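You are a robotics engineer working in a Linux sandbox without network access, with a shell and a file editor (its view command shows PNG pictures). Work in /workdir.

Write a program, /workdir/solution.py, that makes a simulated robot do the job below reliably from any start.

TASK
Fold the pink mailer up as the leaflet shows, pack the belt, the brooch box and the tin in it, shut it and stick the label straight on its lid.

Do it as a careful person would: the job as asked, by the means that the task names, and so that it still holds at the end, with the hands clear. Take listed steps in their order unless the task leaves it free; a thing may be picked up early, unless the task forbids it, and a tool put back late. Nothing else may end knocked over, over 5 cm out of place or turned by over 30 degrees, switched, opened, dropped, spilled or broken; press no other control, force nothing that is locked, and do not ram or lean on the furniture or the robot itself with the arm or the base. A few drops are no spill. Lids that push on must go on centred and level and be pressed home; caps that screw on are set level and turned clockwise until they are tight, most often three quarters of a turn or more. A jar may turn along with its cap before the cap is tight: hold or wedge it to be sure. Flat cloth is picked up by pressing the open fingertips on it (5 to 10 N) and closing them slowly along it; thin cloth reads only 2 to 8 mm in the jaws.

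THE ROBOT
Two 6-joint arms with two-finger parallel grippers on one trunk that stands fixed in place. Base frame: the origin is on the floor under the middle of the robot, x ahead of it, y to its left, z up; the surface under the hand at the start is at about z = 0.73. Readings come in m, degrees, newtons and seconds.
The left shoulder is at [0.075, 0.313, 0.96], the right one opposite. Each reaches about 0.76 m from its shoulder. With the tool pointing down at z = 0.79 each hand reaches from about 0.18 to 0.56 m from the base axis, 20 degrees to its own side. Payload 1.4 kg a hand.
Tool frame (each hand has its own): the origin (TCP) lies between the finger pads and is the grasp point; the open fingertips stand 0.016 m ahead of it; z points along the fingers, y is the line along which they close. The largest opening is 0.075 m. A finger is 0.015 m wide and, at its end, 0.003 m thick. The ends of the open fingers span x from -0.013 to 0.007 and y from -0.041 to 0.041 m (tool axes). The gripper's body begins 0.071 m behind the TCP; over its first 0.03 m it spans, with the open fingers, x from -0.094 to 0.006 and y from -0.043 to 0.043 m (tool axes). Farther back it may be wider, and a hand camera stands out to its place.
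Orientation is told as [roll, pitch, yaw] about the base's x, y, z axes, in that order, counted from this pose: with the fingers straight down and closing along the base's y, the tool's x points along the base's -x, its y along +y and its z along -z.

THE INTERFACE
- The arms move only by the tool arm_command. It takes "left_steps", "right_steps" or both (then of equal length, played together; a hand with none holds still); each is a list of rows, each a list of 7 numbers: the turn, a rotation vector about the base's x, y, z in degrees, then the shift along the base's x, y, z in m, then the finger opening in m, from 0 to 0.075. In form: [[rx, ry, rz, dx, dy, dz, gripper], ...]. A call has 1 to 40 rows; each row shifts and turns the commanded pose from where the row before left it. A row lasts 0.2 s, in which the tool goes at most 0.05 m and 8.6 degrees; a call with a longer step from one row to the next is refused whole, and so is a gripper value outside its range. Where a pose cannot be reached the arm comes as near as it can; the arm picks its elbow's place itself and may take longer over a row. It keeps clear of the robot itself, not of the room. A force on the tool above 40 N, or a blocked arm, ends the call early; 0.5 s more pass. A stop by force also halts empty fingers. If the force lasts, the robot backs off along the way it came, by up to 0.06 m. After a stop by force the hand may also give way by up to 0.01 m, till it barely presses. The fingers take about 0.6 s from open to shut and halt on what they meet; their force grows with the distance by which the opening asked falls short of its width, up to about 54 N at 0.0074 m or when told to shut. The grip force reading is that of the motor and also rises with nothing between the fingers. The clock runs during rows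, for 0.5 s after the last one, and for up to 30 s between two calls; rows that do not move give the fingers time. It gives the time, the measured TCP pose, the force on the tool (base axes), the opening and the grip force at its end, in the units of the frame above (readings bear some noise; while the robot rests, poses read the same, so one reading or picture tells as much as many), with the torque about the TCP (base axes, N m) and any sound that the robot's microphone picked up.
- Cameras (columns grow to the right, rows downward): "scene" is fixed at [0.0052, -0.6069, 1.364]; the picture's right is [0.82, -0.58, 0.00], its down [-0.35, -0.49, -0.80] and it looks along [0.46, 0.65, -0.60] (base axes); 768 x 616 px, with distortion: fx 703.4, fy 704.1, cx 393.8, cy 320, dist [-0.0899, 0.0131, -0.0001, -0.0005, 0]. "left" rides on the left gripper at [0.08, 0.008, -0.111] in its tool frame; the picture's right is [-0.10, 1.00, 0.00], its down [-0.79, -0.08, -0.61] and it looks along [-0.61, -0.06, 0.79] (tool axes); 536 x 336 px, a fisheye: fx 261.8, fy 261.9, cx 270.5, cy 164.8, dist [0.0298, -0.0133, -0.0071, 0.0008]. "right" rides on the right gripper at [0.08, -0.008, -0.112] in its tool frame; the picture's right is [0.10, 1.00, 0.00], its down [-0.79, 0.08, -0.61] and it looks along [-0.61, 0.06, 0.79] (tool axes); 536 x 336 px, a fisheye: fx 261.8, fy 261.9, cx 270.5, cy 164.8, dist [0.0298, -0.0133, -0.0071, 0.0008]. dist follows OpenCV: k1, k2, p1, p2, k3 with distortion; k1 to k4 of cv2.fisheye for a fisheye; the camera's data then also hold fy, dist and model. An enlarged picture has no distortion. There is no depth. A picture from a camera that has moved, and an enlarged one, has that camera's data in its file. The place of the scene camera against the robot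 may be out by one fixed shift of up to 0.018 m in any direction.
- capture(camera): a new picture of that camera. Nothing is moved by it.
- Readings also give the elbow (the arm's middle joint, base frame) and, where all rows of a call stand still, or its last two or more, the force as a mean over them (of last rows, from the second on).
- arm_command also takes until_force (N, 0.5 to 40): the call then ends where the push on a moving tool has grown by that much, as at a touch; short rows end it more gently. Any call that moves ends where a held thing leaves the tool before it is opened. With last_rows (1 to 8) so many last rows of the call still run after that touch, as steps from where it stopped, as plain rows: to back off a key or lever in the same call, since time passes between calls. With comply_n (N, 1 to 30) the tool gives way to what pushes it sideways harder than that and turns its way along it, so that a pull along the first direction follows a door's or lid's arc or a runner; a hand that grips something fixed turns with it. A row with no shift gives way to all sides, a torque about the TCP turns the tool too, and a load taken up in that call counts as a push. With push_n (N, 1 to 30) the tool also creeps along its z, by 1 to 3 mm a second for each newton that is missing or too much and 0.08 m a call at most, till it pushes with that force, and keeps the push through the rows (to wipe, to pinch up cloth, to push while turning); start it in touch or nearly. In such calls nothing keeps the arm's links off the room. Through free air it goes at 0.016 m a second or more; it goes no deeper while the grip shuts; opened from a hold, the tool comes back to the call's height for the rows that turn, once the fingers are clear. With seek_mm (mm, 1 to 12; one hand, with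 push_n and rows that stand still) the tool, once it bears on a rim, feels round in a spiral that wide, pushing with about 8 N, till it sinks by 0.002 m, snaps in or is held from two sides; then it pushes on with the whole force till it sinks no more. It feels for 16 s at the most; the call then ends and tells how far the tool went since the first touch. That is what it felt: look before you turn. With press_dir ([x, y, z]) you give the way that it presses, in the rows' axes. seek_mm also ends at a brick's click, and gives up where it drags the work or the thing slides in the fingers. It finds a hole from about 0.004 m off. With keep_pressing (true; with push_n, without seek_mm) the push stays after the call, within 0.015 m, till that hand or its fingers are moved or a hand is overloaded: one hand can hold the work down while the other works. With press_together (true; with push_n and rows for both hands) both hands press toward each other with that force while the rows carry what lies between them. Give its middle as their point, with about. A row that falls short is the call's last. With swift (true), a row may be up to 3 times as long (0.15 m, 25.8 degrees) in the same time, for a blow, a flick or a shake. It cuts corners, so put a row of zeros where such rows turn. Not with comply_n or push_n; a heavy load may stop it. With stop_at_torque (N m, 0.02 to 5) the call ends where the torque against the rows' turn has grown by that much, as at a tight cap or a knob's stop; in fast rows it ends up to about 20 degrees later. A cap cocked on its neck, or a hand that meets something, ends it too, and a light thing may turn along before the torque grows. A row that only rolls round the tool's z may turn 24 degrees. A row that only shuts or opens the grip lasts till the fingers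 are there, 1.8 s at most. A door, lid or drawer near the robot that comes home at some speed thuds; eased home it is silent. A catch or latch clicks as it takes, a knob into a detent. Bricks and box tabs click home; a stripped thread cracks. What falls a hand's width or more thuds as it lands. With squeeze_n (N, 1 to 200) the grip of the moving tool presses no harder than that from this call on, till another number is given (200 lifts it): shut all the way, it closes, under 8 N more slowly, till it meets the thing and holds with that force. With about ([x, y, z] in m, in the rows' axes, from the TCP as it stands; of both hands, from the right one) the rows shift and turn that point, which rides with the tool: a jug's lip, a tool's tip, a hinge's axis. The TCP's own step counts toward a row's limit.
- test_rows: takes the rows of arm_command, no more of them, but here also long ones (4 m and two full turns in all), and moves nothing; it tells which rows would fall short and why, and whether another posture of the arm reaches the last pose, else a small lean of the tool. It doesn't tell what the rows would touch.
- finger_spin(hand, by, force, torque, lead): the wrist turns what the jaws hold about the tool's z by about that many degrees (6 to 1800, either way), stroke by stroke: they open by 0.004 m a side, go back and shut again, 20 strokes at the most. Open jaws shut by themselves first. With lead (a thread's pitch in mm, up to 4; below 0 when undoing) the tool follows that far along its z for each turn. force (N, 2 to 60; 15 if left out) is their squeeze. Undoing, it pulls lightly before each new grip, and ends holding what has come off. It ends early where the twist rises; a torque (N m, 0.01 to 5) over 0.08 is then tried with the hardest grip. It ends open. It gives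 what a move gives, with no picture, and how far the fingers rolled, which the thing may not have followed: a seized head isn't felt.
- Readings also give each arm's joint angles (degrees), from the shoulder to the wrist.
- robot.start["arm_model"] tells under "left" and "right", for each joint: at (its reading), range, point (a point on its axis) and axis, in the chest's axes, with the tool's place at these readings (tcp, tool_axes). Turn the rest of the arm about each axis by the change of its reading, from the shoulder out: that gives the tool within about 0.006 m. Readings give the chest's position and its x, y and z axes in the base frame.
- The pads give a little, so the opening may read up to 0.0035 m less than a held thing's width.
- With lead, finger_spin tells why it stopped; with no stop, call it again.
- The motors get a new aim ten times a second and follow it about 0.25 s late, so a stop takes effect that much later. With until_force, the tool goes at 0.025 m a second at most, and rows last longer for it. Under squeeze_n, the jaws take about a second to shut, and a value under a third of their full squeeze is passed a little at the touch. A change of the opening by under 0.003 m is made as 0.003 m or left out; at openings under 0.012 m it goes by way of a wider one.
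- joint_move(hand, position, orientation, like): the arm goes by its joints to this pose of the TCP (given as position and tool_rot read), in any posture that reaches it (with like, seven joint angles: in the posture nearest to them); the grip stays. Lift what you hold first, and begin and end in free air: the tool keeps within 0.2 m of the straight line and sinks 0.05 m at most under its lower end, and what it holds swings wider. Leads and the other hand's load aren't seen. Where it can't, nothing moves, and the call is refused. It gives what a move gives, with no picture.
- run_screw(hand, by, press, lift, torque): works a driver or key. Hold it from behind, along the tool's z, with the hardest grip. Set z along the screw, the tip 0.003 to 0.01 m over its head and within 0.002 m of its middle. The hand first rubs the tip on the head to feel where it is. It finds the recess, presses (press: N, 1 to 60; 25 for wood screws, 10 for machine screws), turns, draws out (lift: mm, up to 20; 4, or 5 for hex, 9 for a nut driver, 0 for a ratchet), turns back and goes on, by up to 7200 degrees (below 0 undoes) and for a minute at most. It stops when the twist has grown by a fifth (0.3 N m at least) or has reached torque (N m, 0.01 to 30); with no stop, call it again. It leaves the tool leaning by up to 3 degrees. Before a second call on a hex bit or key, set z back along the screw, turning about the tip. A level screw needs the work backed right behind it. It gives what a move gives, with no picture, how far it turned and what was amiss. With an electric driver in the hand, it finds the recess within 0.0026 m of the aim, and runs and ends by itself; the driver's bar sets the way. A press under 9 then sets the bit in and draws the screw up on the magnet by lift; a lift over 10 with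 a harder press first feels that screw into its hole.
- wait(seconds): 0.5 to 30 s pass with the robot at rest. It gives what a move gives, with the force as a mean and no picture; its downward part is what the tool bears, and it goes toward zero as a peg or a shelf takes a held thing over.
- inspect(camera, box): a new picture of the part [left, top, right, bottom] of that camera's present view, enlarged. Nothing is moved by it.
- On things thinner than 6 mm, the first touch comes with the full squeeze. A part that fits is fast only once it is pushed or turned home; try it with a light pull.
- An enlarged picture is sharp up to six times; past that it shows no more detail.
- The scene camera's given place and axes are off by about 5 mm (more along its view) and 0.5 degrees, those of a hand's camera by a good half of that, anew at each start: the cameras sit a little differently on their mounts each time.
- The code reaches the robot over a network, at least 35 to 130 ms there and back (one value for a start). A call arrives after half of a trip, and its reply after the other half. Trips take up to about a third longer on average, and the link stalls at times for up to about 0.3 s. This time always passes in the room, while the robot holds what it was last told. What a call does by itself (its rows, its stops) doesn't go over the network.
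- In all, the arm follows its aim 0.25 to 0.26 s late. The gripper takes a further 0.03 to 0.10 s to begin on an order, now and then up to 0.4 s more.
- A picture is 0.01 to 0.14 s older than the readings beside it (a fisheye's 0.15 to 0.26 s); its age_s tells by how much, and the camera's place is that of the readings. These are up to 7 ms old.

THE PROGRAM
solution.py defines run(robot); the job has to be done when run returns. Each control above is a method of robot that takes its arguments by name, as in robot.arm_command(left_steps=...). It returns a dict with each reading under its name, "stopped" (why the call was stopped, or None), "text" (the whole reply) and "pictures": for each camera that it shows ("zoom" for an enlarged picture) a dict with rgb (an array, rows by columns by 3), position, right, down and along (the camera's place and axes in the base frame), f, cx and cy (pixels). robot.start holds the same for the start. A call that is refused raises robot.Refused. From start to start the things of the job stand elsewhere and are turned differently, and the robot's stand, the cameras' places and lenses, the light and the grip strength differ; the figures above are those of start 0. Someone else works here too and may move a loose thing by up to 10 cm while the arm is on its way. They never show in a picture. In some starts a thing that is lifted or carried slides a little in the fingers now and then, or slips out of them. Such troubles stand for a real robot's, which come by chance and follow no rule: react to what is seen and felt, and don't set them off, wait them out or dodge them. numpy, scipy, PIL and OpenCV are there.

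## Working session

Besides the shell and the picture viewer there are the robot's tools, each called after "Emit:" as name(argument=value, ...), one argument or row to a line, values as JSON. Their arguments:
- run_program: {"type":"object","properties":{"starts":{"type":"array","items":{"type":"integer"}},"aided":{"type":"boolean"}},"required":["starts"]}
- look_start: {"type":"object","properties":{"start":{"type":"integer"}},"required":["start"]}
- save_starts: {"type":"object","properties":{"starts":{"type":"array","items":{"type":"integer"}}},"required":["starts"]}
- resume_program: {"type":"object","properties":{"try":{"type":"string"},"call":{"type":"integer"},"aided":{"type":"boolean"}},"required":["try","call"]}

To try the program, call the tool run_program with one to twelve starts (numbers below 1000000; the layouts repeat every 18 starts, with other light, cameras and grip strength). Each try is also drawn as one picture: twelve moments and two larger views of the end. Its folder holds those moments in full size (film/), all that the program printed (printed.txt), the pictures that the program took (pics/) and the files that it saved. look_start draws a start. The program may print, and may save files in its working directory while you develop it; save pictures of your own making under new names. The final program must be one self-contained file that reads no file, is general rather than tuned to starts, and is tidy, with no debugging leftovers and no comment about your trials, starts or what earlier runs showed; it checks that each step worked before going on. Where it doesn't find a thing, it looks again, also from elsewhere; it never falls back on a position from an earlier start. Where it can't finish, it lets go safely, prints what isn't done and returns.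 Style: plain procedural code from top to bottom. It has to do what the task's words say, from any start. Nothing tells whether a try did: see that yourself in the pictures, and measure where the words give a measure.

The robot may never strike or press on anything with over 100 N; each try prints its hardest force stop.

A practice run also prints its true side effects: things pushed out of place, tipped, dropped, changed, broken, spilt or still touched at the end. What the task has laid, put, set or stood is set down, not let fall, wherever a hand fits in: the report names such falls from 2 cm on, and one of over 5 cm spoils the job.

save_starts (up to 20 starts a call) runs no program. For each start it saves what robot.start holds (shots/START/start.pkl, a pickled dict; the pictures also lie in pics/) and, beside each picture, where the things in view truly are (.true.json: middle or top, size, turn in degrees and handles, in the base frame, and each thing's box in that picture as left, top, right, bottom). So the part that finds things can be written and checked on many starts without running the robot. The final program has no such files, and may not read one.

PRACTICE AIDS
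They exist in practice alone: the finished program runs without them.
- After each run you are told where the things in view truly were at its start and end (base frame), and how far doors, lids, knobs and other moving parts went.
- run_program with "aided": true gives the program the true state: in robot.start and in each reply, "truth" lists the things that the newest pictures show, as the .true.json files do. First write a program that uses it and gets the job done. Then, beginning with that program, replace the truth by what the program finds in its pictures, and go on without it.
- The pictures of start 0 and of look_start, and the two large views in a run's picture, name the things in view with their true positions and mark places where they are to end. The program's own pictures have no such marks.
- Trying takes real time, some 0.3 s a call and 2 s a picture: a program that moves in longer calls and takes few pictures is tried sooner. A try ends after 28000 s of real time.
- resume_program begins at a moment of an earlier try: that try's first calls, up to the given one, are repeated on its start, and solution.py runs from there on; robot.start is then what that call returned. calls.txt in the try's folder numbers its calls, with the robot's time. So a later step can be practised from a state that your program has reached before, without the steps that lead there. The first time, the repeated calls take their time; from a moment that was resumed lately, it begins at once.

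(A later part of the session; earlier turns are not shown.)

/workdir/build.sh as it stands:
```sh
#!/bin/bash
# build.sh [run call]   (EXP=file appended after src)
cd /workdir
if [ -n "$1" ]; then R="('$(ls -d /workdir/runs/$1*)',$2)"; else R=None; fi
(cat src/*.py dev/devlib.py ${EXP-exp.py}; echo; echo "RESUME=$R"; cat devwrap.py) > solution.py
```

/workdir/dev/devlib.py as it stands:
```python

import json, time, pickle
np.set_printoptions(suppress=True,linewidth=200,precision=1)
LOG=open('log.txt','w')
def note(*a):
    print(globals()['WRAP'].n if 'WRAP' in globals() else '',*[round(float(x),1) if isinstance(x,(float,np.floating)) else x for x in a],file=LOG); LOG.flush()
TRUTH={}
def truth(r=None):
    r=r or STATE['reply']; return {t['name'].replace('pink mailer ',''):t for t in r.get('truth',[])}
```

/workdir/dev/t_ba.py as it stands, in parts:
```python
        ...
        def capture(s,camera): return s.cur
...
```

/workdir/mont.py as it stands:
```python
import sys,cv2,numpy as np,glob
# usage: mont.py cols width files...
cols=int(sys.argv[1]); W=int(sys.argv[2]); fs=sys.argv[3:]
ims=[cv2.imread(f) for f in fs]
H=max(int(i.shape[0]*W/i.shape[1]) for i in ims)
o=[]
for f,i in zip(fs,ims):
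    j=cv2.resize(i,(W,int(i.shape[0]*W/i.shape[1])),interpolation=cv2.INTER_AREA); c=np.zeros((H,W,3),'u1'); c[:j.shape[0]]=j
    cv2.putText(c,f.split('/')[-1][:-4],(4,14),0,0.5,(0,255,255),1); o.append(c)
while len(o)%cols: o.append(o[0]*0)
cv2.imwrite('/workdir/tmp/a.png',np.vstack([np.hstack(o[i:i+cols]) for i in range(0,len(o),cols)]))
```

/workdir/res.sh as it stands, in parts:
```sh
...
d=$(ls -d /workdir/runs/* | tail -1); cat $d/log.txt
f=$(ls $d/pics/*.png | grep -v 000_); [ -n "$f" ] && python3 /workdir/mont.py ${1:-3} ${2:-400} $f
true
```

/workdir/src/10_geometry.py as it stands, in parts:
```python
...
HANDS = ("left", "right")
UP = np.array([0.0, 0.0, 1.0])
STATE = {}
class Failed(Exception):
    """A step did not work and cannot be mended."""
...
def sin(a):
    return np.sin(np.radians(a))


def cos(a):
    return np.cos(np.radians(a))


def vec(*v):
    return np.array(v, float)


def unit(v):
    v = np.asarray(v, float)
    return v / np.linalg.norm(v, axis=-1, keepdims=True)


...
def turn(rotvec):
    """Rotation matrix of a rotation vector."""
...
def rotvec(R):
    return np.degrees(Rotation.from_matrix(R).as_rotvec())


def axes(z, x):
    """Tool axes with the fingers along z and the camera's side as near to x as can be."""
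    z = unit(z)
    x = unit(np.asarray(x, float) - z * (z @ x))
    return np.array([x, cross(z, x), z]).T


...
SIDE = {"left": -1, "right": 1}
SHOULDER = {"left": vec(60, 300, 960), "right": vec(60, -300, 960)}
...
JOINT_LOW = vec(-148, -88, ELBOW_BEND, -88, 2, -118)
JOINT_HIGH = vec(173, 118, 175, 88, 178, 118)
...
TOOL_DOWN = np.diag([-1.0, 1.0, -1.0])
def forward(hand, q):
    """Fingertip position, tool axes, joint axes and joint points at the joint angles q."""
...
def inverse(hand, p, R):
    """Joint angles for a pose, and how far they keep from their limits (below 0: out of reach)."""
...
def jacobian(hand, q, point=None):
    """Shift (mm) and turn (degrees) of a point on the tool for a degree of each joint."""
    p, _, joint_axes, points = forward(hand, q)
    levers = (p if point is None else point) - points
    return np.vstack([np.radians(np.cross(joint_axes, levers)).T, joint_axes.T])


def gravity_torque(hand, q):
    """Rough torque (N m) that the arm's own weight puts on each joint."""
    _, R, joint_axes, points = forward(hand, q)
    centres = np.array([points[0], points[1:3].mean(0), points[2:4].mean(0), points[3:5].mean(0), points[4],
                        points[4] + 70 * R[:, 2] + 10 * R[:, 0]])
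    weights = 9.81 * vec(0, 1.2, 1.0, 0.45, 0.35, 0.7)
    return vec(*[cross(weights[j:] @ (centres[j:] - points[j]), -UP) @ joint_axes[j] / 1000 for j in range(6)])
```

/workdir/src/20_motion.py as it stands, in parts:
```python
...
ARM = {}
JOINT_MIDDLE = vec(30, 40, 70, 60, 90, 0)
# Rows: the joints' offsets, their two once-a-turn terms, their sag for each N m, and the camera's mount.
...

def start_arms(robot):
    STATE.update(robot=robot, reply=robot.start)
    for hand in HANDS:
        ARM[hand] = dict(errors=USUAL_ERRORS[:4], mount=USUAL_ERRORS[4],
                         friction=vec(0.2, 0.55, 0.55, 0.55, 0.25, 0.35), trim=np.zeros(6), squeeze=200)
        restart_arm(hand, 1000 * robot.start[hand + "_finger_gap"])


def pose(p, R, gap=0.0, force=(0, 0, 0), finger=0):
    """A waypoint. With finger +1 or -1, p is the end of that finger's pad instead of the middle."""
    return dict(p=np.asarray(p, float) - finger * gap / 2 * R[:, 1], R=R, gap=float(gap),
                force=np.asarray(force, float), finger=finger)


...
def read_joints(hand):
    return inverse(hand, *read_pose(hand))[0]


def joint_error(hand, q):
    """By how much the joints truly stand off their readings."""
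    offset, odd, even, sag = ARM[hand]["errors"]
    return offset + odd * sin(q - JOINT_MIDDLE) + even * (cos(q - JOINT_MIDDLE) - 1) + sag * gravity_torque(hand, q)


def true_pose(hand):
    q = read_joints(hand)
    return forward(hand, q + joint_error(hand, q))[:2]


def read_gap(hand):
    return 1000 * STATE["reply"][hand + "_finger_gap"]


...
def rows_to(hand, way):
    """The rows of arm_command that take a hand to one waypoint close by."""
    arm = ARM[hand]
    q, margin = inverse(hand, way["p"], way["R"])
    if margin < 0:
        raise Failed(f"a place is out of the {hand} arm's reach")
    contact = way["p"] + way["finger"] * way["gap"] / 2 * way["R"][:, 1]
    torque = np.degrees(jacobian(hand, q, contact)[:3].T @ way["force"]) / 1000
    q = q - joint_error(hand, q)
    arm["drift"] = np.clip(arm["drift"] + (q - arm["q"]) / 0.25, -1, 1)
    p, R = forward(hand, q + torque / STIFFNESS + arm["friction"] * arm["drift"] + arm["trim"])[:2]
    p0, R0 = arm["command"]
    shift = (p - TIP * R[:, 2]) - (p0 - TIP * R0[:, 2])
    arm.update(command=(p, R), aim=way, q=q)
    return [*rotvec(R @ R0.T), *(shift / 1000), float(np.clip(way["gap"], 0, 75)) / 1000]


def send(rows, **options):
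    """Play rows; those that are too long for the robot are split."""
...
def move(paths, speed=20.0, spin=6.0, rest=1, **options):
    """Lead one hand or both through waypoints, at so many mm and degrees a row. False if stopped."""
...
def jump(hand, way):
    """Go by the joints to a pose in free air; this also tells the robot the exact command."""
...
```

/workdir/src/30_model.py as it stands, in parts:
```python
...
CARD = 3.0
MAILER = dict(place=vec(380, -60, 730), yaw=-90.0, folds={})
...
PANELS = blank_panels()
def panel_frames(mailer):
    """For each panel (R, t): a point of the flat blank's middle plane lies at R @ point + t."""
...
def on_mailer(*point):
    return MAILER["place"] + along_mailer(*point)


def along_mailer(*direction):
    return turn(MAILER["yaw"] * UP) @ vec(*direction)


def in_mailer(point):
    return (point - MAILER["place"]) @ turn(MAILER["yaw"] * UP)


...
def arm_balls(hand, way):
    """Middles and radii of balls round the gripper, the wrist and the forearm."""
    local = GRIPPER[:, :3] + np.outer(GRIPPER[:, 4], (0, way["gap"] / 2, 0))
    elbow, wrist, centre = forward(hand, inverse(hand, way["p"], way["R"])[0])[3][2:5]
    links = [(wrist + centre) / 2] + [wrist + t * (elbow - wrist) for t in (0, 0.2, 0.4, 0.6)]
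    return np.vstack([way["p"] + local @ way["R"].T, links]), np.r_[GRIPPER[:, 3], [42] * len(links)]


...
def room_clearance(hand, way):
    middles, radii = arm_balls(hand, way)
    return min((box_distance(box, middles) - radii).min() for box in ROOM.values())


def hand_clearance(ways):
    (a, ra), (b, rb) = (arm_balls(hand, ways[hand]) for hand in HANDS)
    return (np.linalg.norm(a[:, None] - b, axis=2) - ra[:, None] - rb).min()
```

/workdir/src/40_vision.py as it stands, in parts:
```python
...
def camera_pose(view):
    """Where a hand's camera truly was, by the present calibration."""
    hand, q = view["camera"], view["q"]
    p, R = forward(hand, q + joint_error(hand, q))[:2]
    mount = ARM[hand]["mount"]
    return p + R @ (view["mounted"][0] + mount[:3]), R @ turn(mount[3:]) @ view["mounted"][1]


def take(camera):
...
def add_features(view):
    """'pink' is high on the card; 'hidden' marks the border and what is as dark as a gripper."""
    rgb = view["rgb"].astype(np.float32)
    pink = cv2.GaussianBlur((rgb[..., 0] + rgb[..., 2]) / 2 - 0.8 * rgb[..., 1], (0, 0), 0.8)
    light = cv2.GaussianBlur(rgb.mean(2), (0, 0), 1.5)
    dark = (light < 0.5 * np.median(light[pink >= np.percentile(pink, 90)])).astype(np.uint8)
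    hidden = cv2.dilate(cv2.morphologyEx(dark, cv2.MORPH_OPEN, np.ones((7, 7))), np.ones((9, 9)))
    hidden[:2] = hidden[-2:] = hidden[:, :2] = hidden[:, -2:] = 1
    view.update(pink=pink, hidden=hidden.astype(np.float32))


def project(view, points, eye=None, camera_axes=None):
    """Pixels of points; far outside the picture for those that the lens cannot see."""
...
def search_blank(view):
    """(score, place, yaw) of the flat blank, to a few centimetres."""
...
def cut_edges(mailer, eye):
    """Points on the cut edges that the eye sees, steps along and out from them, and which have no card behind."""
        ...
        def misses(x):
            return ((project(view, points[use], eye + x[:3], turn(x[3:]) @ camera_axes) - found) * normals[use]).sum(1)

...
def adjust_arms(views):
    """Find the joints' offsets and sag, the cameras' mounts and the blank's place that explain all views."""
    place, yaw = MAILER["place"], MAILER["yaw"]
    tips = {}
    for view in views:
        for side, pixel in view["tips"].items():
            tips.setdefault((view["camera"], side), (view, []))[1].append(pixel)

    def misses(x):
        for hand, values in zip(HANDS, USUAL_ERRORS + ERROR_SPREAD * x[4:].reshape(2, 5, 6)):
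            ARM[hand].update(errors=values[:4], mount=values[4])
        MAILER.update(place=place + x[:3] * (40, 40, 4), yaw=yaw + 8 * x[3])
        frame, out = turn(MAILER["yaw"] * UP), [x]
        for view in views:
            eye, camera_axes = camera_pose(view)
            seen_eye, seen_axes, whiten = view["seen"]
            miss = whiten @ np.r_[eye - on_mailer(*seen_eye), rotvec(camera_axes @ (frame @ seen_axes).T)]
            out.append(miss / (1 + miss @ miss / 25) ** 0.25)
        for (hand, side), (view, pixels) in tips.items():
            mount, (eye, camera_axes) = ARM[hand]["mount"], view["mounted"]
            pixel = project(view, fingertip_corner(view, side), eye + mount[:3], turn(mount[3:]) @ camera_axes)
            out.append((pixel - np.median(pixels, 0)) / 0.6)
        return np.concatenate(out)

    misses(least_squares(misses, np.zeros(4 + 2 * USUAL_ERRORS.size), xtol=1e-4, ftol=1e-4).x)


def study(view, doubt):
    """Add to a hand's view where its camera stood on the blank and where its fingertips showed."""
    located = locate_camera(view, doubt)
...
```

```bash
cd /workdir && python3 - <<'E'
s=open('src/20_motion.py').read()
s=s.replace('''    offset, odd, even, sag = ARM[hand]["errors"]
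    return offset + odd * sin(q - JOINT_MIDDLE) + even * (cos(q - JOINT_MIDDLE) - 1) + sag * gravity_torque(hand, q)''','''    return ARM[hand]["offset"] + ARM[hand]["sag"] * gravity_torque(hand, q)''')
a=s.index('JOINT_MIDDLE = '); b=s.index('\n\ndef start_arms')
s=s[:a]+'''# Rows: the joints' offsets, their sag for each N m, and the shift and turn of the camera on its mount.
USUAL_ERRORS = np.array([[0] * 6, [0, 0.06, 0.07, 0.45, 0.4, 0], [0] * 6], float)
ERROR_SPREAD = np.array([[2] * 6, [0, 0.03, 0.05, 0.2, 0.2, 0], [3, 3, 3, 0.3, 0.3, 0.3]])
FRICTION = vec(0.2, 0.45, 0.4, 0.35, 0.25, 0.25)       # degrees by which a joint trails its command
'''+s[b:]
s=s.replace('''dict(errors=USUAL_ERRORS[:4], mount=USUAL_ERRORS[4],
                         friction=vec(0.2, 0.55, 0.55, 0.55, 0.25, 0.35), trim=np.zeros(6), squeeze=200)''','''dict(zip(("offset", "sag", "mount"), USUAL_ERRORS))''').replace('arm["friction"]','FRICTION')
s=s.replace('''    arm["drift"] = np.clip(arm["drift"] + (q - arm["q"]) / 0.25, -1, 1)
''','''    arm["drift"] = np.clip(arm["drift"] + (q - arm["q"]) / 0.25, -1, 1)
    arm["trim"] = arm["trim"] * np.exp(-np.abs(q - arm["q"]) / 3)
''')
s+='''

def settle(hand, tolerance=1.0):
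    """In free air, nudge the joints until the fingertips are where they are meant to be."""
    arm = ARM[hand]
    for _ in range(4):
        lag = arm["q"] - read_joints(hand)
        slope = jacobian(hand, arm["q"])[:3]
        if np.linalg.norm(slope @ lag) < tolerance:
            break
        large = np.linalg.norm(slope * lag, axis=0) > tolerance / 2
        arm["trim"] = arm["trim"] + np.where(large & (lag * arm["drift"] > 0), lag, 0)
        arm["drift"] = np.where(large, np.sign(lag), arm["drift"])
        send({hand: [rows_to(hand, arm["aim"])]})
    note("settle", hand, _, jacobian(hand, arm["q"])[:3] @ (arm["q"] - read_joints(hand)))  #dev
'''
open('src/20_motion.py','w').write(s)
s=open('src/40_vision.py').read()
s=s.replace('reshape(2, 5, 6)','reshape(2, 3, 6)').replace('ARM[hand].update(errors=values[:4], mount=values[4])','ARM[hand].update(zip(("offset", "sag", "mount"), values))')
s=s.replace('''    dark = (light < 0.5 * np.median(light[pink >= np.percentile(pink, 90)])).astype(np.uint8)''','''    hue = cv2.GaussianBlur((rgb[..., 0] + rgb[..., 2]) / 2 - rgb[..., 1], (0, 0), 2)
    dark = (light < 0.5 * np.median(light[hue >= np.percentile(hue, 96)])).astype(np.uint8)''')
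s=s.replace('''    misses(least_squares(misses, np.zeros(4 + 2 * USUAL_ERRORS.size), xtol=1e-4, ftol=1e-4).x)
''','''    misses(least_squares(misses, np.zeros(4 + 2 * USUAL_ERRORS.size), xtol=1e-4, ftol=1e-4).x)
    for hand in HANDS:
        q = ARM[hand]["q"]
        ARM[hand]["aim"] = pose(*forward(hand, q + joint_error(hand, q))[:2], ARM[hand]["aim"]["gap"])
''')
open('src/40_vision.py','w').write(s)
s=open('src/30_model.py').read()
s+='''

def card_clearance(hand, way, frames):
    middles, radii = arm_balls(hand, way)
    least = (middles[:, 2] - MAILER["place"][2] - radii).min()
    for name, (R, t) in frames.items():
        outline, local = PANELS[name]["outline"], (middles - t) @ R
        aside = np.maximum(np.maximum(outline.min(0) - local[:, :2], local[:, :2] - outline.max(0)), 0)
        least = min(least, (np.hypot(np.linalg.norm(aside, axis=1), local[:, 2]) - radii).min() - CARD / 2)
    return least


def other(hand):
    return HANDS[1 - HANDS.index(hand)]


def clearance(hand, way, frames):
    """How far an arm keeps from the table, the mailer, the things about and the other arm."""
    return min(card_clearance(hand, way, frames), room_clearance(hand, way),
               hand_clearance({hand: way, other(hand): ARM[other(hand)]["aim"]}) - 15)


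def home(hand, gap=0.0):
    return pose(vec(250, -380 * SIDE[hand], 940), TOOL_DOWN, gap)


def joint_path(hand, corners, gap):
    ways = []
    for a, b in zip(corners[:-1], corners[1:]):
        count = int(np.abs((b - a) / vec(4, 4, 4, 7, 7, 8)).max()) + 1
        ways += [pose(*forward(hand, a + (b - a) * (i + 1) / count)[:2], gap) for i in range(count)]
    return ways


def travel(hand, goal, rest=1):
    """Go through free air to a pose, by a detour if the straight way in the joints is not clear."""
    start = ARM[hand]["aim"]
    (first, _), (last, margin), (away, _) = (inverse(hand, w["p"], w["R"]) for w in (start, goal, home(hand)))
    if margin < 0:
        raise Failed(f"a place is out of the {hand} arm's reach")
    frames = panel_frames(MAILER)
    ends = [(w["p"], min(clearance(hand, w, frames), 25) - 3) for w in (start, goal)]
    chance = np.random.default_rng(0)
    for attempt in range(120):
        pull = min(attempt / 16, 1)
        vias = [q + pull * chance.uniform(0, 1) * (away - q) * (1, 1, 1, 1, 1, chance.uniform(0, 1))
                + pull * chance.normal(0, 8, 6) for q in (first, last)]
        vias = [np.clip(q, JOINT_LOW + 3, JOINT_HIGH - 3) for q in vias] if attempt else []
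        ways = joint_path(hand, [first, *vias, last], goal["gap"])
        if all(clearance(hand, w, frames) > min(22, *(c + 0.15 * np.linalg.norm(w["p"] - p) for p, c in ends))
               for w in ways):
            if not move({hand: ways}, speed=45, spin=8.3, rest=rest):
                raise Failed(f"the {hand} arm met something on its way")
            return
    raise Failed(f"there is no free way for the {hand} arm")
'''
open('src/30_model.py','w').write(s)
E
cat > src/50_start.py <<'E'


# ---------------------------------------------------------------- first look and calibration

def leaning(hand, point, tilt, roll=0.0, swing=0.0):
    """Tool axes that point down and, by the tilt, away from the shoulder."""
    out = turn(swing * UP) @ unit((point - SHOULDER[hand]) * (1, 1, 0))
    z = sin(tilt) * out - cos(tilt) * UP
    return turn(roll * z) @ axes(z, -out)


def find_blank():
    """Look from above, from several places if need be, until the blank's outline fits a picture."""
    for x, y in ((290, 110), (360, 170), (250, 40), (330, 260)):
        for hand in HANDS[::-1]:
            point = vec(x, -y * SIDE[hand], 930)
            travel(hand, pose(point, leaning(hand, point, 8, 0, -15 * SIDE[hand]), 75), rest=2)
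            view = take(hand)
            _, MAILER["place"], MAILER["yaw"] = search_blank(view)
            if study(view, 4.5):
                adjust_arms([view])
                return view
            travel(hand, home(hand))
    raise Failed("the flat mailer was not found")


def calibration_poses(hand, view):
    """Varied poses from which the hand's camera sees much of the blank."""
    chance = np.random.default_rng(1)
    edges = cut_edges(MAILER, view["eye"])[0]
    ways = []
    for roll in np.tile([-75, -40, 0, 40, 75], 150):
        point = on_mailer(*chance.uniform((-150, -120, 115), (150, 80, 150)))
        way = pose(point, leaning(hand, point, chance.uniform(0, 40), roll, chance.uniform(-50, 50)), 75)
        pixels = project(view, edges, point + way["R"] @ view["mounted"][0], way["R"] @ view["mounted"][1])
        shown = ((np.abs(pixels - (view["cx"], 105)) < (230, 95)).all(1)).mean()
        if (shown > 0.55 and sum(r == roll for r, _ in ways) < 2 and inverse(hand, point, way["R"])[1] > 12
                and clearance(hand, way, panel_frames(MAILER)) > 45):
            ways.append((roll, way))
    return [way for _, way in sorted(ways, key=lambda item: inverse(hand, item[1]["p"], item[1]["R"])[0][5])]


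def calibrate():
    """The blank, whose outline is known, serves to measure where the hands truly are."""
    for hand in HANDS:
        aim = ARM[hand]["aim"]
        move({hand: pose(aim["p"] + UP * max(0, 940 - aim["p"][2]), aim["R"], aim["gap"])})
        jump(hand, home(hand))
    views = [find_blank()]
    for hand in (views[0]["camera"], other(views[0]["camera"])):
        good = 0
        for way in calibration_poses(hand, views[0]):
            travel(hand, way, rest=2)
            view = take(hand)
            if study(view, 3 if good > 2 else 7.5):
                views.append(view)
                good += 1
                if good == 3:
                    adjust_arms(views)
        travel(hand, home(hand))
        note("calibration views", hand, good)  #dev
        if good < 4:
            raise Failed(f"the {hand} hand's camera does not make out the mailer")
    adjust_arms(views)
    note("calibrated", MAILER["place"], MAILER["yaw"], [(ARM[h]["offset"], ARM[h]["mount"]) for h in HANDS])  #dev
    return views
E
cat > src/60_moves.py <<'E'


# ---------------------------------------------------------------- ways of handling the card

def tool(z, x):
    """Tool axes from directions in the mailer's frame."""
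    return axes(along_mailer(*z), along_mailer(*x))


def slanted(tilt, heading, roll=0.0):
    """Tool axes that point down and, by the tilt, along a heading in the mailer's frame (0 is X, 90 is Y)."""
    out = vec(cos(heading), sin(heading), 0)
    R = tool(sin(tilt) * out - cos(tilt) * UP, -out)
    return turn(roll * R[:, 2]) @ R


def overhang(R, thickness=3.0):
    """How far the lowest corner of a fingertip lies under the middle of its end."""
    return 4.0 * abs(R[2, 0]) + thickness * abs(R[2, 1])


def shifted(way, shift=(0, 0, 0), **changes):
    return {**way, "p": way["p"] + shift, **changes}


def hold_down(hand, x, y, R, gap=0.0, force=16.0, height=CARD):
    """Press the fingertips on the card at a place in the mailer's frame."""
    way = pose(on_mailer(x, y, height + overhang(R)), R, gap)
    travel(hand, shifted(way, 20 * UP - 15 * R[:, 2]), rest=0)
    move({hand: [shifted(way, 6 * UP), way]}, speed=8)
    move({hand: shifted(way, force=-force * UP)})
    show(hand, "hold")  #dev


def let_go(hand, rise=30):
    way = shifted(ARM[hand]["aim"], force=np.zeros(3))
    move({hand: [way, shifted(way, 8 * UP), shifted(way, rise * UP - 15 * way["R"][:, 2])]}, speed=10, rest=0)


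def hook_up(hand, crease, out, length, R, top, gap=40.0, grip=5.0):
    """Raise a flat panel: a finger's pad presses on its free edge and carries it round the crease."""
    crease, out = on_mailer(*crease, 0), along_mailer(*out, 0)
    finger = int(np.sign(out @ R[:, 1]))

    def at(radius, angle, lift=0.0, force=(0, 0, 0)):
        spoke = cos(angle) * out + sin(angle) * UP
        return pose(crease + radius * spoke + (overhang(R) + lift) * UP, R, gap, force, finger)

    travel(hand, at(length + 6, 0, 25), rest=0)
    move({hand: at(length + 6, 0, 6)}, speed=8)
    settle(hand)
    move({hand: at(length + 6, 0, 0, -3 * UP)}, speed=3)
    show(hand, "land", finger)  #dev
    move({hand: [at(length, 0, 0, -(grip + 1) * out - 4 * UP)]}, speed=3)
    move({hand: [at(length, 0, 0, -(grip + 1) * out - 2 * UP)]})
    show(hand, "pressed", finger)  #dev
    for angles in np.array_split(np.arange(0, top + 1, 4.0), 3):  #dev
        move({hand: [at(length, a, 0, -grip * (cos(a) * out + sin(a) * UP)) for a in angles]}, speed=4)
        show(hand, angles[-1], finger)  #dev
E
cat >> dev/devlib.py <<'E'
def tstr():
    T=truth(); s=''
    if 'pink mailer' in T:
        m=T['pink mailer']; s+=f"M{np.round(1000*vec(*m['centre'])).astype(int)} {m['yaw']:.0f} t{m['tilt']} "
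    for k,t in T.items():
        if 'now' in t: TRUTH[k]=t['now']
    return s+' '.join(f"{''.join(w[0] for w in k.split())}={t['now']:.0f}" for k,t in sorted(T.items()) if 'now' in t and abs(t['now'])>0.5)
def show(h,tag='',finger=0):
    r=STATE['reply']; p,R=true_pose(h); w=ARM[h]['aim']
    note(tag,h[0],'aim',in_mailer(w['p']+finger*w['gap']/2*w['R'][:,1]),'is',in_mailer(p+finger*read_gap(h)/2*R[:,1]),tstr())
def snap(*cams):
    for c in cams:
        r=STATE['robot'].capture(camera=c)
        if 'truth' in r: STATE['reply']={**STATE['reply'],'truth':r['truth']}
def closeup(half=260):
    c=dict(STATE['robot'].start['pictures']['scene']); c.update(eye=1000*c['position'],axes=np.array([c['right'],c['down'],c['along']]).T)
    P=on_mailer(0,20,50); u,v=project(c,P); a=half*c['f']/np.linalg.norm(P-c['eye'])
    r=STATE['robot'].inspect(camera='scene',box=[int(max(0,u-a*1.25)),int(max(0,v-a)),int(min(767,u+a*1.25)),int(min(615,v+a))])
    if 'truth' in r: STATE['reply']={**STATE['reply'],'truth':r['truth']}
def use_truth():
    tstr(); MAILER['folds'].update(TRUTH)
E
cat > exp.py <<'E'
def run(robot):
    start_arms(robot)
    views=calibrate()
    note(tstr())
    E=[]
    for v in views:
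        h=v['camera']; e,A=camera_pose(v); se,sA,_=v['seen']; sA=turn(MAILER['yaw']*UP)@sA; l=A.T@(forward(h,v['q']+joint_error(h,v['q']))[0]-e)
        E.append(on_mailer(*se)+sA@l-(e+A@l))
    note('rms',np.sqrt((np.array(E)**2).mean(0)),[len(v['tips']) for v in views])
    R=slanted(30,135); hold_down('right',0,0,R,75,8)
    w=ARM['right']['aim']; c=on_mailer(0,0,0); Q=turn((-90-MAILER['yaw'])*UP); d=vec(360,-50,c[2])-c
    move({'right':shifted(w,p=c+d+Q@(w['p']-c),R=Q@w['R'])},speed=6,spin=2); show('right','dragged')
    let_go('right')
    MAILER.update(place=c+d,yaw=-90.)
    p=on_mailer(60,-70,120); travel('right',pose(p,leaning('right',p,10,0,-15)),rest=2); v=take('right'); note(study(v,4.5))
    se,sA,_=v['seen']; Rm=v['axes']@sA.T; MAILER['yaw']=rotvec(Rm)[2]; pl=v['eye']-Rm@se; MAILER['place']=vec(pl[0],pl[1],c[2]); note(pl,rotvec(Rm))
E
./build.sh; sed -i 's/^f=\$(ls \$d\/pics\/\*.png | grep -v 000_)/f=$(ls $d\/pics\/*.png | grep -v 000_ | tail -${3:-99})/' res.sh; cat res.sh
```

```text
#!/bin/bash
# res.sh cols width : show log + montage of last run
d=$(ls -d /workdir/runs/* | tail -1); cat $d/log.txt
f=$(ls $d/pics/*.png | grep -v 000_ | tail -${3:-99}); [ -n "$f" ] && python3 /workdir/mont.py ${1:-3} ${2:-400} $f
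true
```

Emit:
run_program(
  starts=[16],
  aided=true,
)

```text
start 16: the program ran to its end; ended at 94 s after 86 calls; force stops 0; side effects: none; picture: runs/018_start16/film.png
truly, at the start (base frame, m): pink mailer middle [0.414, -0.095, 0.731], turned -99.0 degrees; belt middle [0.361, 0.319, 0.744], turned -96.0 degrees; pink mailer inside top [0.418, -0.096, 0.733], turned -99.0 degrees; brooch box middle [0.44, 0.311, 0.744], turned -92.0 degrees; tin middle [0.52, 0.304, 0.744], turned -96.0 degrees; label middle [0.493, -0.339, 0.805], turned -94.0 degrees; pink mailer right inner wall middle [0.384, -0.279, 0.731], turned to 0.0 degrees (shut 90.0, open 0.0); order tray middle [0.44, 0.311, 0.736], turned -96.0 degrees; pink mailer right wall top middle [0.389, -0.246, 0.731], turned to 0.0 degrees (shut 90.0, open 0.0); label feeder middle [0.538, -0.342, 0.767], turned -94.0 degrees; pink mailer right front ear middle [0.314, -0.189, 0.731], turned to -0.0 degrees (shut 90.0, open 0.0); pink mailer right outer wall middle [0.395, -0.213, 0.731], turned to -0.0 degrees (shut 90.0, open 0.0); pink mailer right back ear middle [0.478, -0.216, 0.731], turned to 0.0 degrees (shut 90.0, open 0.0)
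truly, at the end (base frame, m): pink mailer middle [0.384, -0.071, 0.732], turned -99.0 degrees; belt middle [0.361, 0.319, 0.744], turned -96.0 degrees; pink mailer inside top [0.388, -0.072, 0.733], turned -99.0 degrees; brooch box middle [0.44, 0.311, 0.744], turned -92.0 degrees; tin middle [0.52, 0.304, 0.744], turned -96.0 degrees; label middle [0.493, -0.339, 0.805], turned -94.0 degrees; pink mailer right front ear middle [0.285, -0.165, 0.732], turned to 0.0 degrees (shut 90.0, open 0.0); pink mailer front wall middle [0.301, -0.058, 0.732], turned to 0.1 degrees (shut 90.0, open 0.0); pink mailer right outer wall middle [0.365, -0.189, 0.732], turned to 0.0 degrees (shut 90.0, open 0.0); pink mailer right wall top middle [0.36, -0.222, 0.732], turned to 0.0 degrees (shut 90.0, open 0.0); pink mailer right inner wall middle [0.354, -0.255, 0.732], turned to 0.0 degrees (shut 90.0, open 0.0); pink mailer left front ear middle [0.319, 0.049, 0.732], turned to 0.0 degrees (shut 90.0, open 0.0); pink mailer right back ear middle [0.449, -0.192, 0.732], turned to 0.0 degrees (shut 90.0, open 0.0); pink mailer back wall middle [0.468, -0.085, 0.731], turned to -0.0 degrees (shut 90.0, open 0.0); pink mailer left outer wall middle [0.403, 0.046, 0.732], turned to 0.1 degrees (shut 90.0, open 0.0); pink mailer left wall top middle [0.408, 0.08, 0.732], turned to -0.0 degrees (shut 90.0, open 0.0)
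truly, parts that move: pink mailer right inner wall turns from 90 (shut) to 0 (open) degrees: 0 at the start, 0 to 0 on the way, 0 at the end; pink mailer right wall top turns from 90 (shut) to 0 (open) degrees: 0 at the start, 0 to 0 on the way, 0 at the end; pink mailer right front ear turns from 90 (shut) to 0 (open) degrees: -0 at the start, -0 to -0 on the way, 0 at the end; pink mailer right outer wall turns from 90 (shut) to 0 (open) degrees: -0 at the start, -0 to -0 on the way, 0 at the end; pink mailer right back ear turns from 90 (shut) to 0 (open) degrees: 0 at the start, 0 to 0 on the way, 0 at the end; pink mailer left inner wall turns from 90 (shut) to 0 (open) degrees: 0 at the start, 0 to 0 on the way, 0 at the end; pink mailer left front ear turns from 90 (shut) to 0 (open) degrees: -0 at the start, -0 to -0 on the way, 0 at the end; pink mailer left wall top turns from 90 (shut) to 0 (open) degrees: 0 at the start, 0 to 0 on the way, -0 at the end
```

```bash
cd /workdir && ./res.sh 5 300
```

```text
41 calibration views right 10
73 calibration views left 10
73 calibrated [409.4 -88.1 733.7] -97.8 [(array([-2.3, -0.5,  0.9,  2.7, -2.1,  0.7]), array([-0.6,  1.5,  1.3, -0.1, -0.4,  0.2])), (array([ 1.6, -1.2,  0. , -0.1,  1.3,  1.3]), array([-3.6,  2.4,  2.5, -0. , -0.2, -0.1]))]
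73 M[414 -95 731] -99 t0 
73 rms [0.3 0.9 1. ] [2, 2, 1, 2, 2, 2, 2, 2, 2, 2, 2, 2, 1, 2, 1, 2, 2, 1, 1, 1, 2]
79 hold r aim [0. 0. 5.] is [-0.8 -0.6  3.6] M[414 -95 731] -99 t0 
81 dragged r aim [-31.  -54.1   5. ] is [-27.7 -40.6   5.7] M[386 -73 731] -99 t0 
86 True
86 [379.  -63.7 734.7] [  0.4   0.2 -97.7]
```

```bash
cd /workdir && cat > exp.py <<'E'
def relook(h='right'):
    p=on_mailer(60*SIDE[h],-70,120); travel(h,pose(p,leaning(h,p,10,0,-15*SIDE[h])),rest=2); v=take(h); ok=study(v,6)
    se,sA,_=v['seen']; Rm=v['axes']@sA.T; MAILER['yaw']=rotvec(Rm)[2]; pl=v['eye']-Rm@se; MAILER['place']=vec(pl[0],pl[1],MAILER['place'][2]); note('look',pl,rotvec(Rm))
def drag(place,yaw,F=5):
    for h in HANDS: hold_down(h,115*SIDE[h],0,slanted(30,90+40*SIDE[h]),0,F)
    c=MAILER['place']; d=vec(*place,c[2])-c; Q=turn((yaw-MAILER['yaw'])*UP); P={}
    for h in HANDS:
        w=ARM[h]['aim']; p=c+d+Q@(w['p']-c); f=w['force']+0.7*F*unit(p-w['p'])
        P[h]=[shifted(w,force=f),shifted(w,p=p,force=f,R=Q@w['R']),shifted(w,p=p,R=Q@w['R'])]
    move(P,speed=5,spin=2)
    MAILER.update(place=c+d,yaw=yaw)
    for h in HANDS: show(h,'dragged')
    for h in HANDS: let_go(h)
    travel('left',home('left'))
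    relook()
def run(robot):
    start_arms(robot)
    views=calibrate()
    drag((360,-50),-90.)
    L,Rr='left','right'
    hold_down(Rr,0,178,slanted(40,125))
    R=tool((sin(12),sin(30),-cos(30)),(0,-1,0))
    hook_up(L,(-77.5,178),(-1,0),51,R,96)
    snap(L); closeup()
    w=ARM[L]['aim']; move({L:[shifted(w,force=np.zeros(3)),shifted(w,along_mailer(-40,0,-5),force=np.zeros(3),gap=75),shifted(w,along_mailer(-40,0,40),force=np.zeros(3),gap=75)]},speed=8); show(L,'rest')
    let_go(Rr); use_truth(); closeup()
E
./build.sh 018 73
```

```text
(no output)
```

Emit:
resume_program(
  try="018_start16",
  call=73,
  aided=true,
)

```text
start 16: the program ran to its end; ended at 142 s after 60 calls; force stops 0; side effects: none; picture: runs/019_start16/film.png
truly, at the start (base frame, m): pink mailer middle [0.414, -0.095, 0.731], turned -99.0 degrees; belt middle [0.361, 0.319, 0.744], turned -96.0 degrees; pink mailer inside top [0.418, -0.096, 0.733], turned -99.0 degrees; brooch box middle [0.44, 0.311, 0.744], turned -92.0 degrees; tin middle [0.52, 0.304, 0.744], turned -96.0 degrees; label middle [0.493, -0.339, 0.805], turned -94.0 degrees; pink mailer right inner wall middle [0.384, -0.279, 0.731], turned to 0.0 degrees (shut 90.0, open 0.0); order tray middle [0.44, 0.311, 0.736], turned -96.0 degrees; pink mailer right wall top middle [0.389, -0.246, 0.731], turned to 0.0 degrees (shut 90.0, open 0.0); label feeder middle [0.538, -0.342, 0.767], turned -94.0 degrees; pink mailer right front ear middle [0.314, -0.189, 0.731], turned to -0.0 degrees (shut 90.0, open 0.0); pink mailer right outer wall middle [0.395, -0.213, 0.731], turned to -0.0 degrees (shut 90.0, open 0.0); pink mailer right back ear middle [0.478, -0.216, 0.731], turned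 to 0.0 degrees (shut 90.0, open 0.0)
truly, at the end (base frame, m): pink mailer middle [0.374, -0.06, 0.732], turned -94.0 degrees; belt middle [0.361, 0.319, 0.744], turned -96.0 degrees; pink mailer inside top [0.378, -0.06, 0.733], turned -94.0 degrees; brooch box middle [0.44, 0.311, 0.744], turned -92.0 degrees; tin middle [0.52, 0.304, 0.744], turned -96.0 degrees; label middle [0.493, -0.339, 0.805], turned -94.0 degrees; pink mailer lid middle [0.542, -0.071, 0.731], turned to 0.0 degrees (shut 90.0, open 0.0); pink mailer back wall middle [0.459, -0.065, 0.732], turned to -0.0 degrees (shut 90.0, open 0.0); pink mailer right lid wing middle [0.536, -0.17, 0.732], turned to 0.1 degrees (shut 90.0, open 0.0); pink mailer tuck flap middle [0.621, -0.076, 0.732], turned to 0.1 degrees (shut 90.0, open 0.0); pink mailer left lid wing middle [0.548, 0.028, 0.732], turned to 0.1 degrees (shut 90.0, open 0.0); pink mailer right back ear middle [0.45, -0.174, 0.732], turned to 0.1 degrees (shut 90.0, open 0.0); pink mailer left back ear middle [0.464, 0.043, 0.732], turned to 0.1 degrees (shut 90.0, open 0.0); pink mailer right outer wall middle [0.367, -0.179, 0.732], turned to 0.0 degrees (shut 90.0, open 0.0); pink mailer left outer wall middle [0.382, 0.059, 0.732], turned to 0.0 degrees (shut 90.0, open 0.0); pink mailer left wall top middle [0.384, 0.092, 0.732], turned to 0.2 degrees (shut 90.0, open 0.0)
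truly, parts that move: pink mailer right inner wall turns from 90 (shut) to 0 (open) degrees: 0 at the start, 0 to 0 on the way, -0 at the end; pink mailer right wall top turns from 90 (shut) to 0 (open) degrees: 0 at the start, 0 to 0.2 on the way, 0.2 at the end; pink mailer right front ear turns from 90 (shut) to 0 (open) degrees: -0 at the start, -0 to -0 on the way, 0 at the end; pink mailer right outer wall turns from 90 (shut) to 0 (open) degrees: -0 at the start, -0 to -0 on the way, 0 at the end; pink mailer right back ear turns from 90 (shut) to 0 (open) degrees: 0 at the start, 0 to 0.1 on the way, 0.1 at the end; pink mailer left inner wall turns from 90 (shut) to 0 (open) degrees: 0 at the start, 0 to 0 on the way, -0 at the end; pink mailer left front ear turns from 90 (shut) to 0 (open) degrees: -0 at the start, -0 to -0 on the way, 0 at the end; pink mailer left wall top turns from 90 (shut) to 0 (open) degrees: 0 at the start, 0 to 0.2 on the way, 0.2 at the end
```

```bash
cd /workdir && ./res.sh 3 500
```

```text
41 calibration views right 10
73 calibration views left 10
73 calibrated [409.4 -88.1 733.7] -97.8 [(array([-2.3, -0.5,  0.9,  2.7, -2.1,  0.7]), array([-0.6,  1.5,  1.3, -0.1, -0.4,  0.2])), (array([ 1.6, -1.2,  0. , -0.1,  1.3,  1.3]), array([-3.6,  2.4,  2.5, -0. , -0.2, -0.1]))]
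79 hold l aim [-115.   -0.    5.] is [-112.7   -3.     1.7] M[414 -95 731] -99 t0 
85 hold r aim [115.   0.   5.] is [113.5  -0.7   3.8] M[414 -95 731] -99 t0 
87 dragged l aim [-115.    0.    5.] is [-111.6    3.     3.1] M[374 -60 731] -94 t0 
87 dragged r aim [115.  -0.   5.] is [113.3  -0.5   4.2] M[374 -60 731] -94 t0 
96 look [368.6 -52.4 734.2] [  0.1   0.2 -92.2]
102 hold r aim [ -0.  178.    5.6] is [  1.7 176.9   0.4] M[374 -60 732] -94 t0 
114 settle left 3 [ 0.6 -0.9 -0.4]
116 land l aim [-134.5  178.     2.6] is [-136.5  172.5   -2.3] M[374 -60 732] -94 t0 
120 pressed l aim [-128.5  178.     2.6] is [-122.4  171.6    0. ] M[374 -60 732] -94 t0 llw=1
122 32.0 l aim [-120.8  178.    29.6] is [-98.9 163.   20.2] M[374 -60 732] -94 t0 
124 64.0 l aim [-99.9 178.   48.4] is [-90.9 160.   29.4] M[374 -60 732] -94 t0 
126 96.0 l aim [-72.2 178.   53.3] is [-84.  158.8  23.1] M[374 -60 732] -94 t0 
130 rest l aim [-92.7 178.   98. ] is [-94.6 177.9  98.1] M[374 -60 732] -94 t0 
```

```bash
cd /workdir && wc -l src/*.py dev/*.py exp.py devwrap.py && cat build.sh res.sh
```

```text
  142 src/10_geometry.py
  147 src/20_motion.py
  202 src/30_model.py
  228 src/40_vision.py
   66 src/50_start.py
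   59 src/60_moves.py
   17 dev/cal.py
   24 dev/cal2.py
   30 dev/devlib.py
   11 dev/fr.py
   21 dev/lay.py
   17 dev/rect.py
   32 dev/t_ba.py
   14 dev/t_search.py
    9 dev/tips.py
   13 dev/trk.py
   26 exp.py
   36 devwrap.py
 1094 total
#!/bin/bash
# build.sh [run call]   (EXP=file appended after src)
cd /workdir
if [ -n "$1" ]; then R="('$(ls -d /workdir/runs/$1*)',$2)"; else R=None; fi
(cat src/*.py dev/devlib.py ${EXP-exp.py}; echo; echo "RESUME=$R"; cat devwrap.py) > solution.py
#!/bin/bash
# res.sh cols width : show log + montage of last run
d=$(ls -d /workdir/runs/* | tail -1); cat $d/log.txt
f=$(ls $d/pics/*.png | grep -v 000_ | tail -${3:-99}); [ -n "$f" ] && python3 /workdir/mont.py ${1:-3} ${2:-400} $f
true
```

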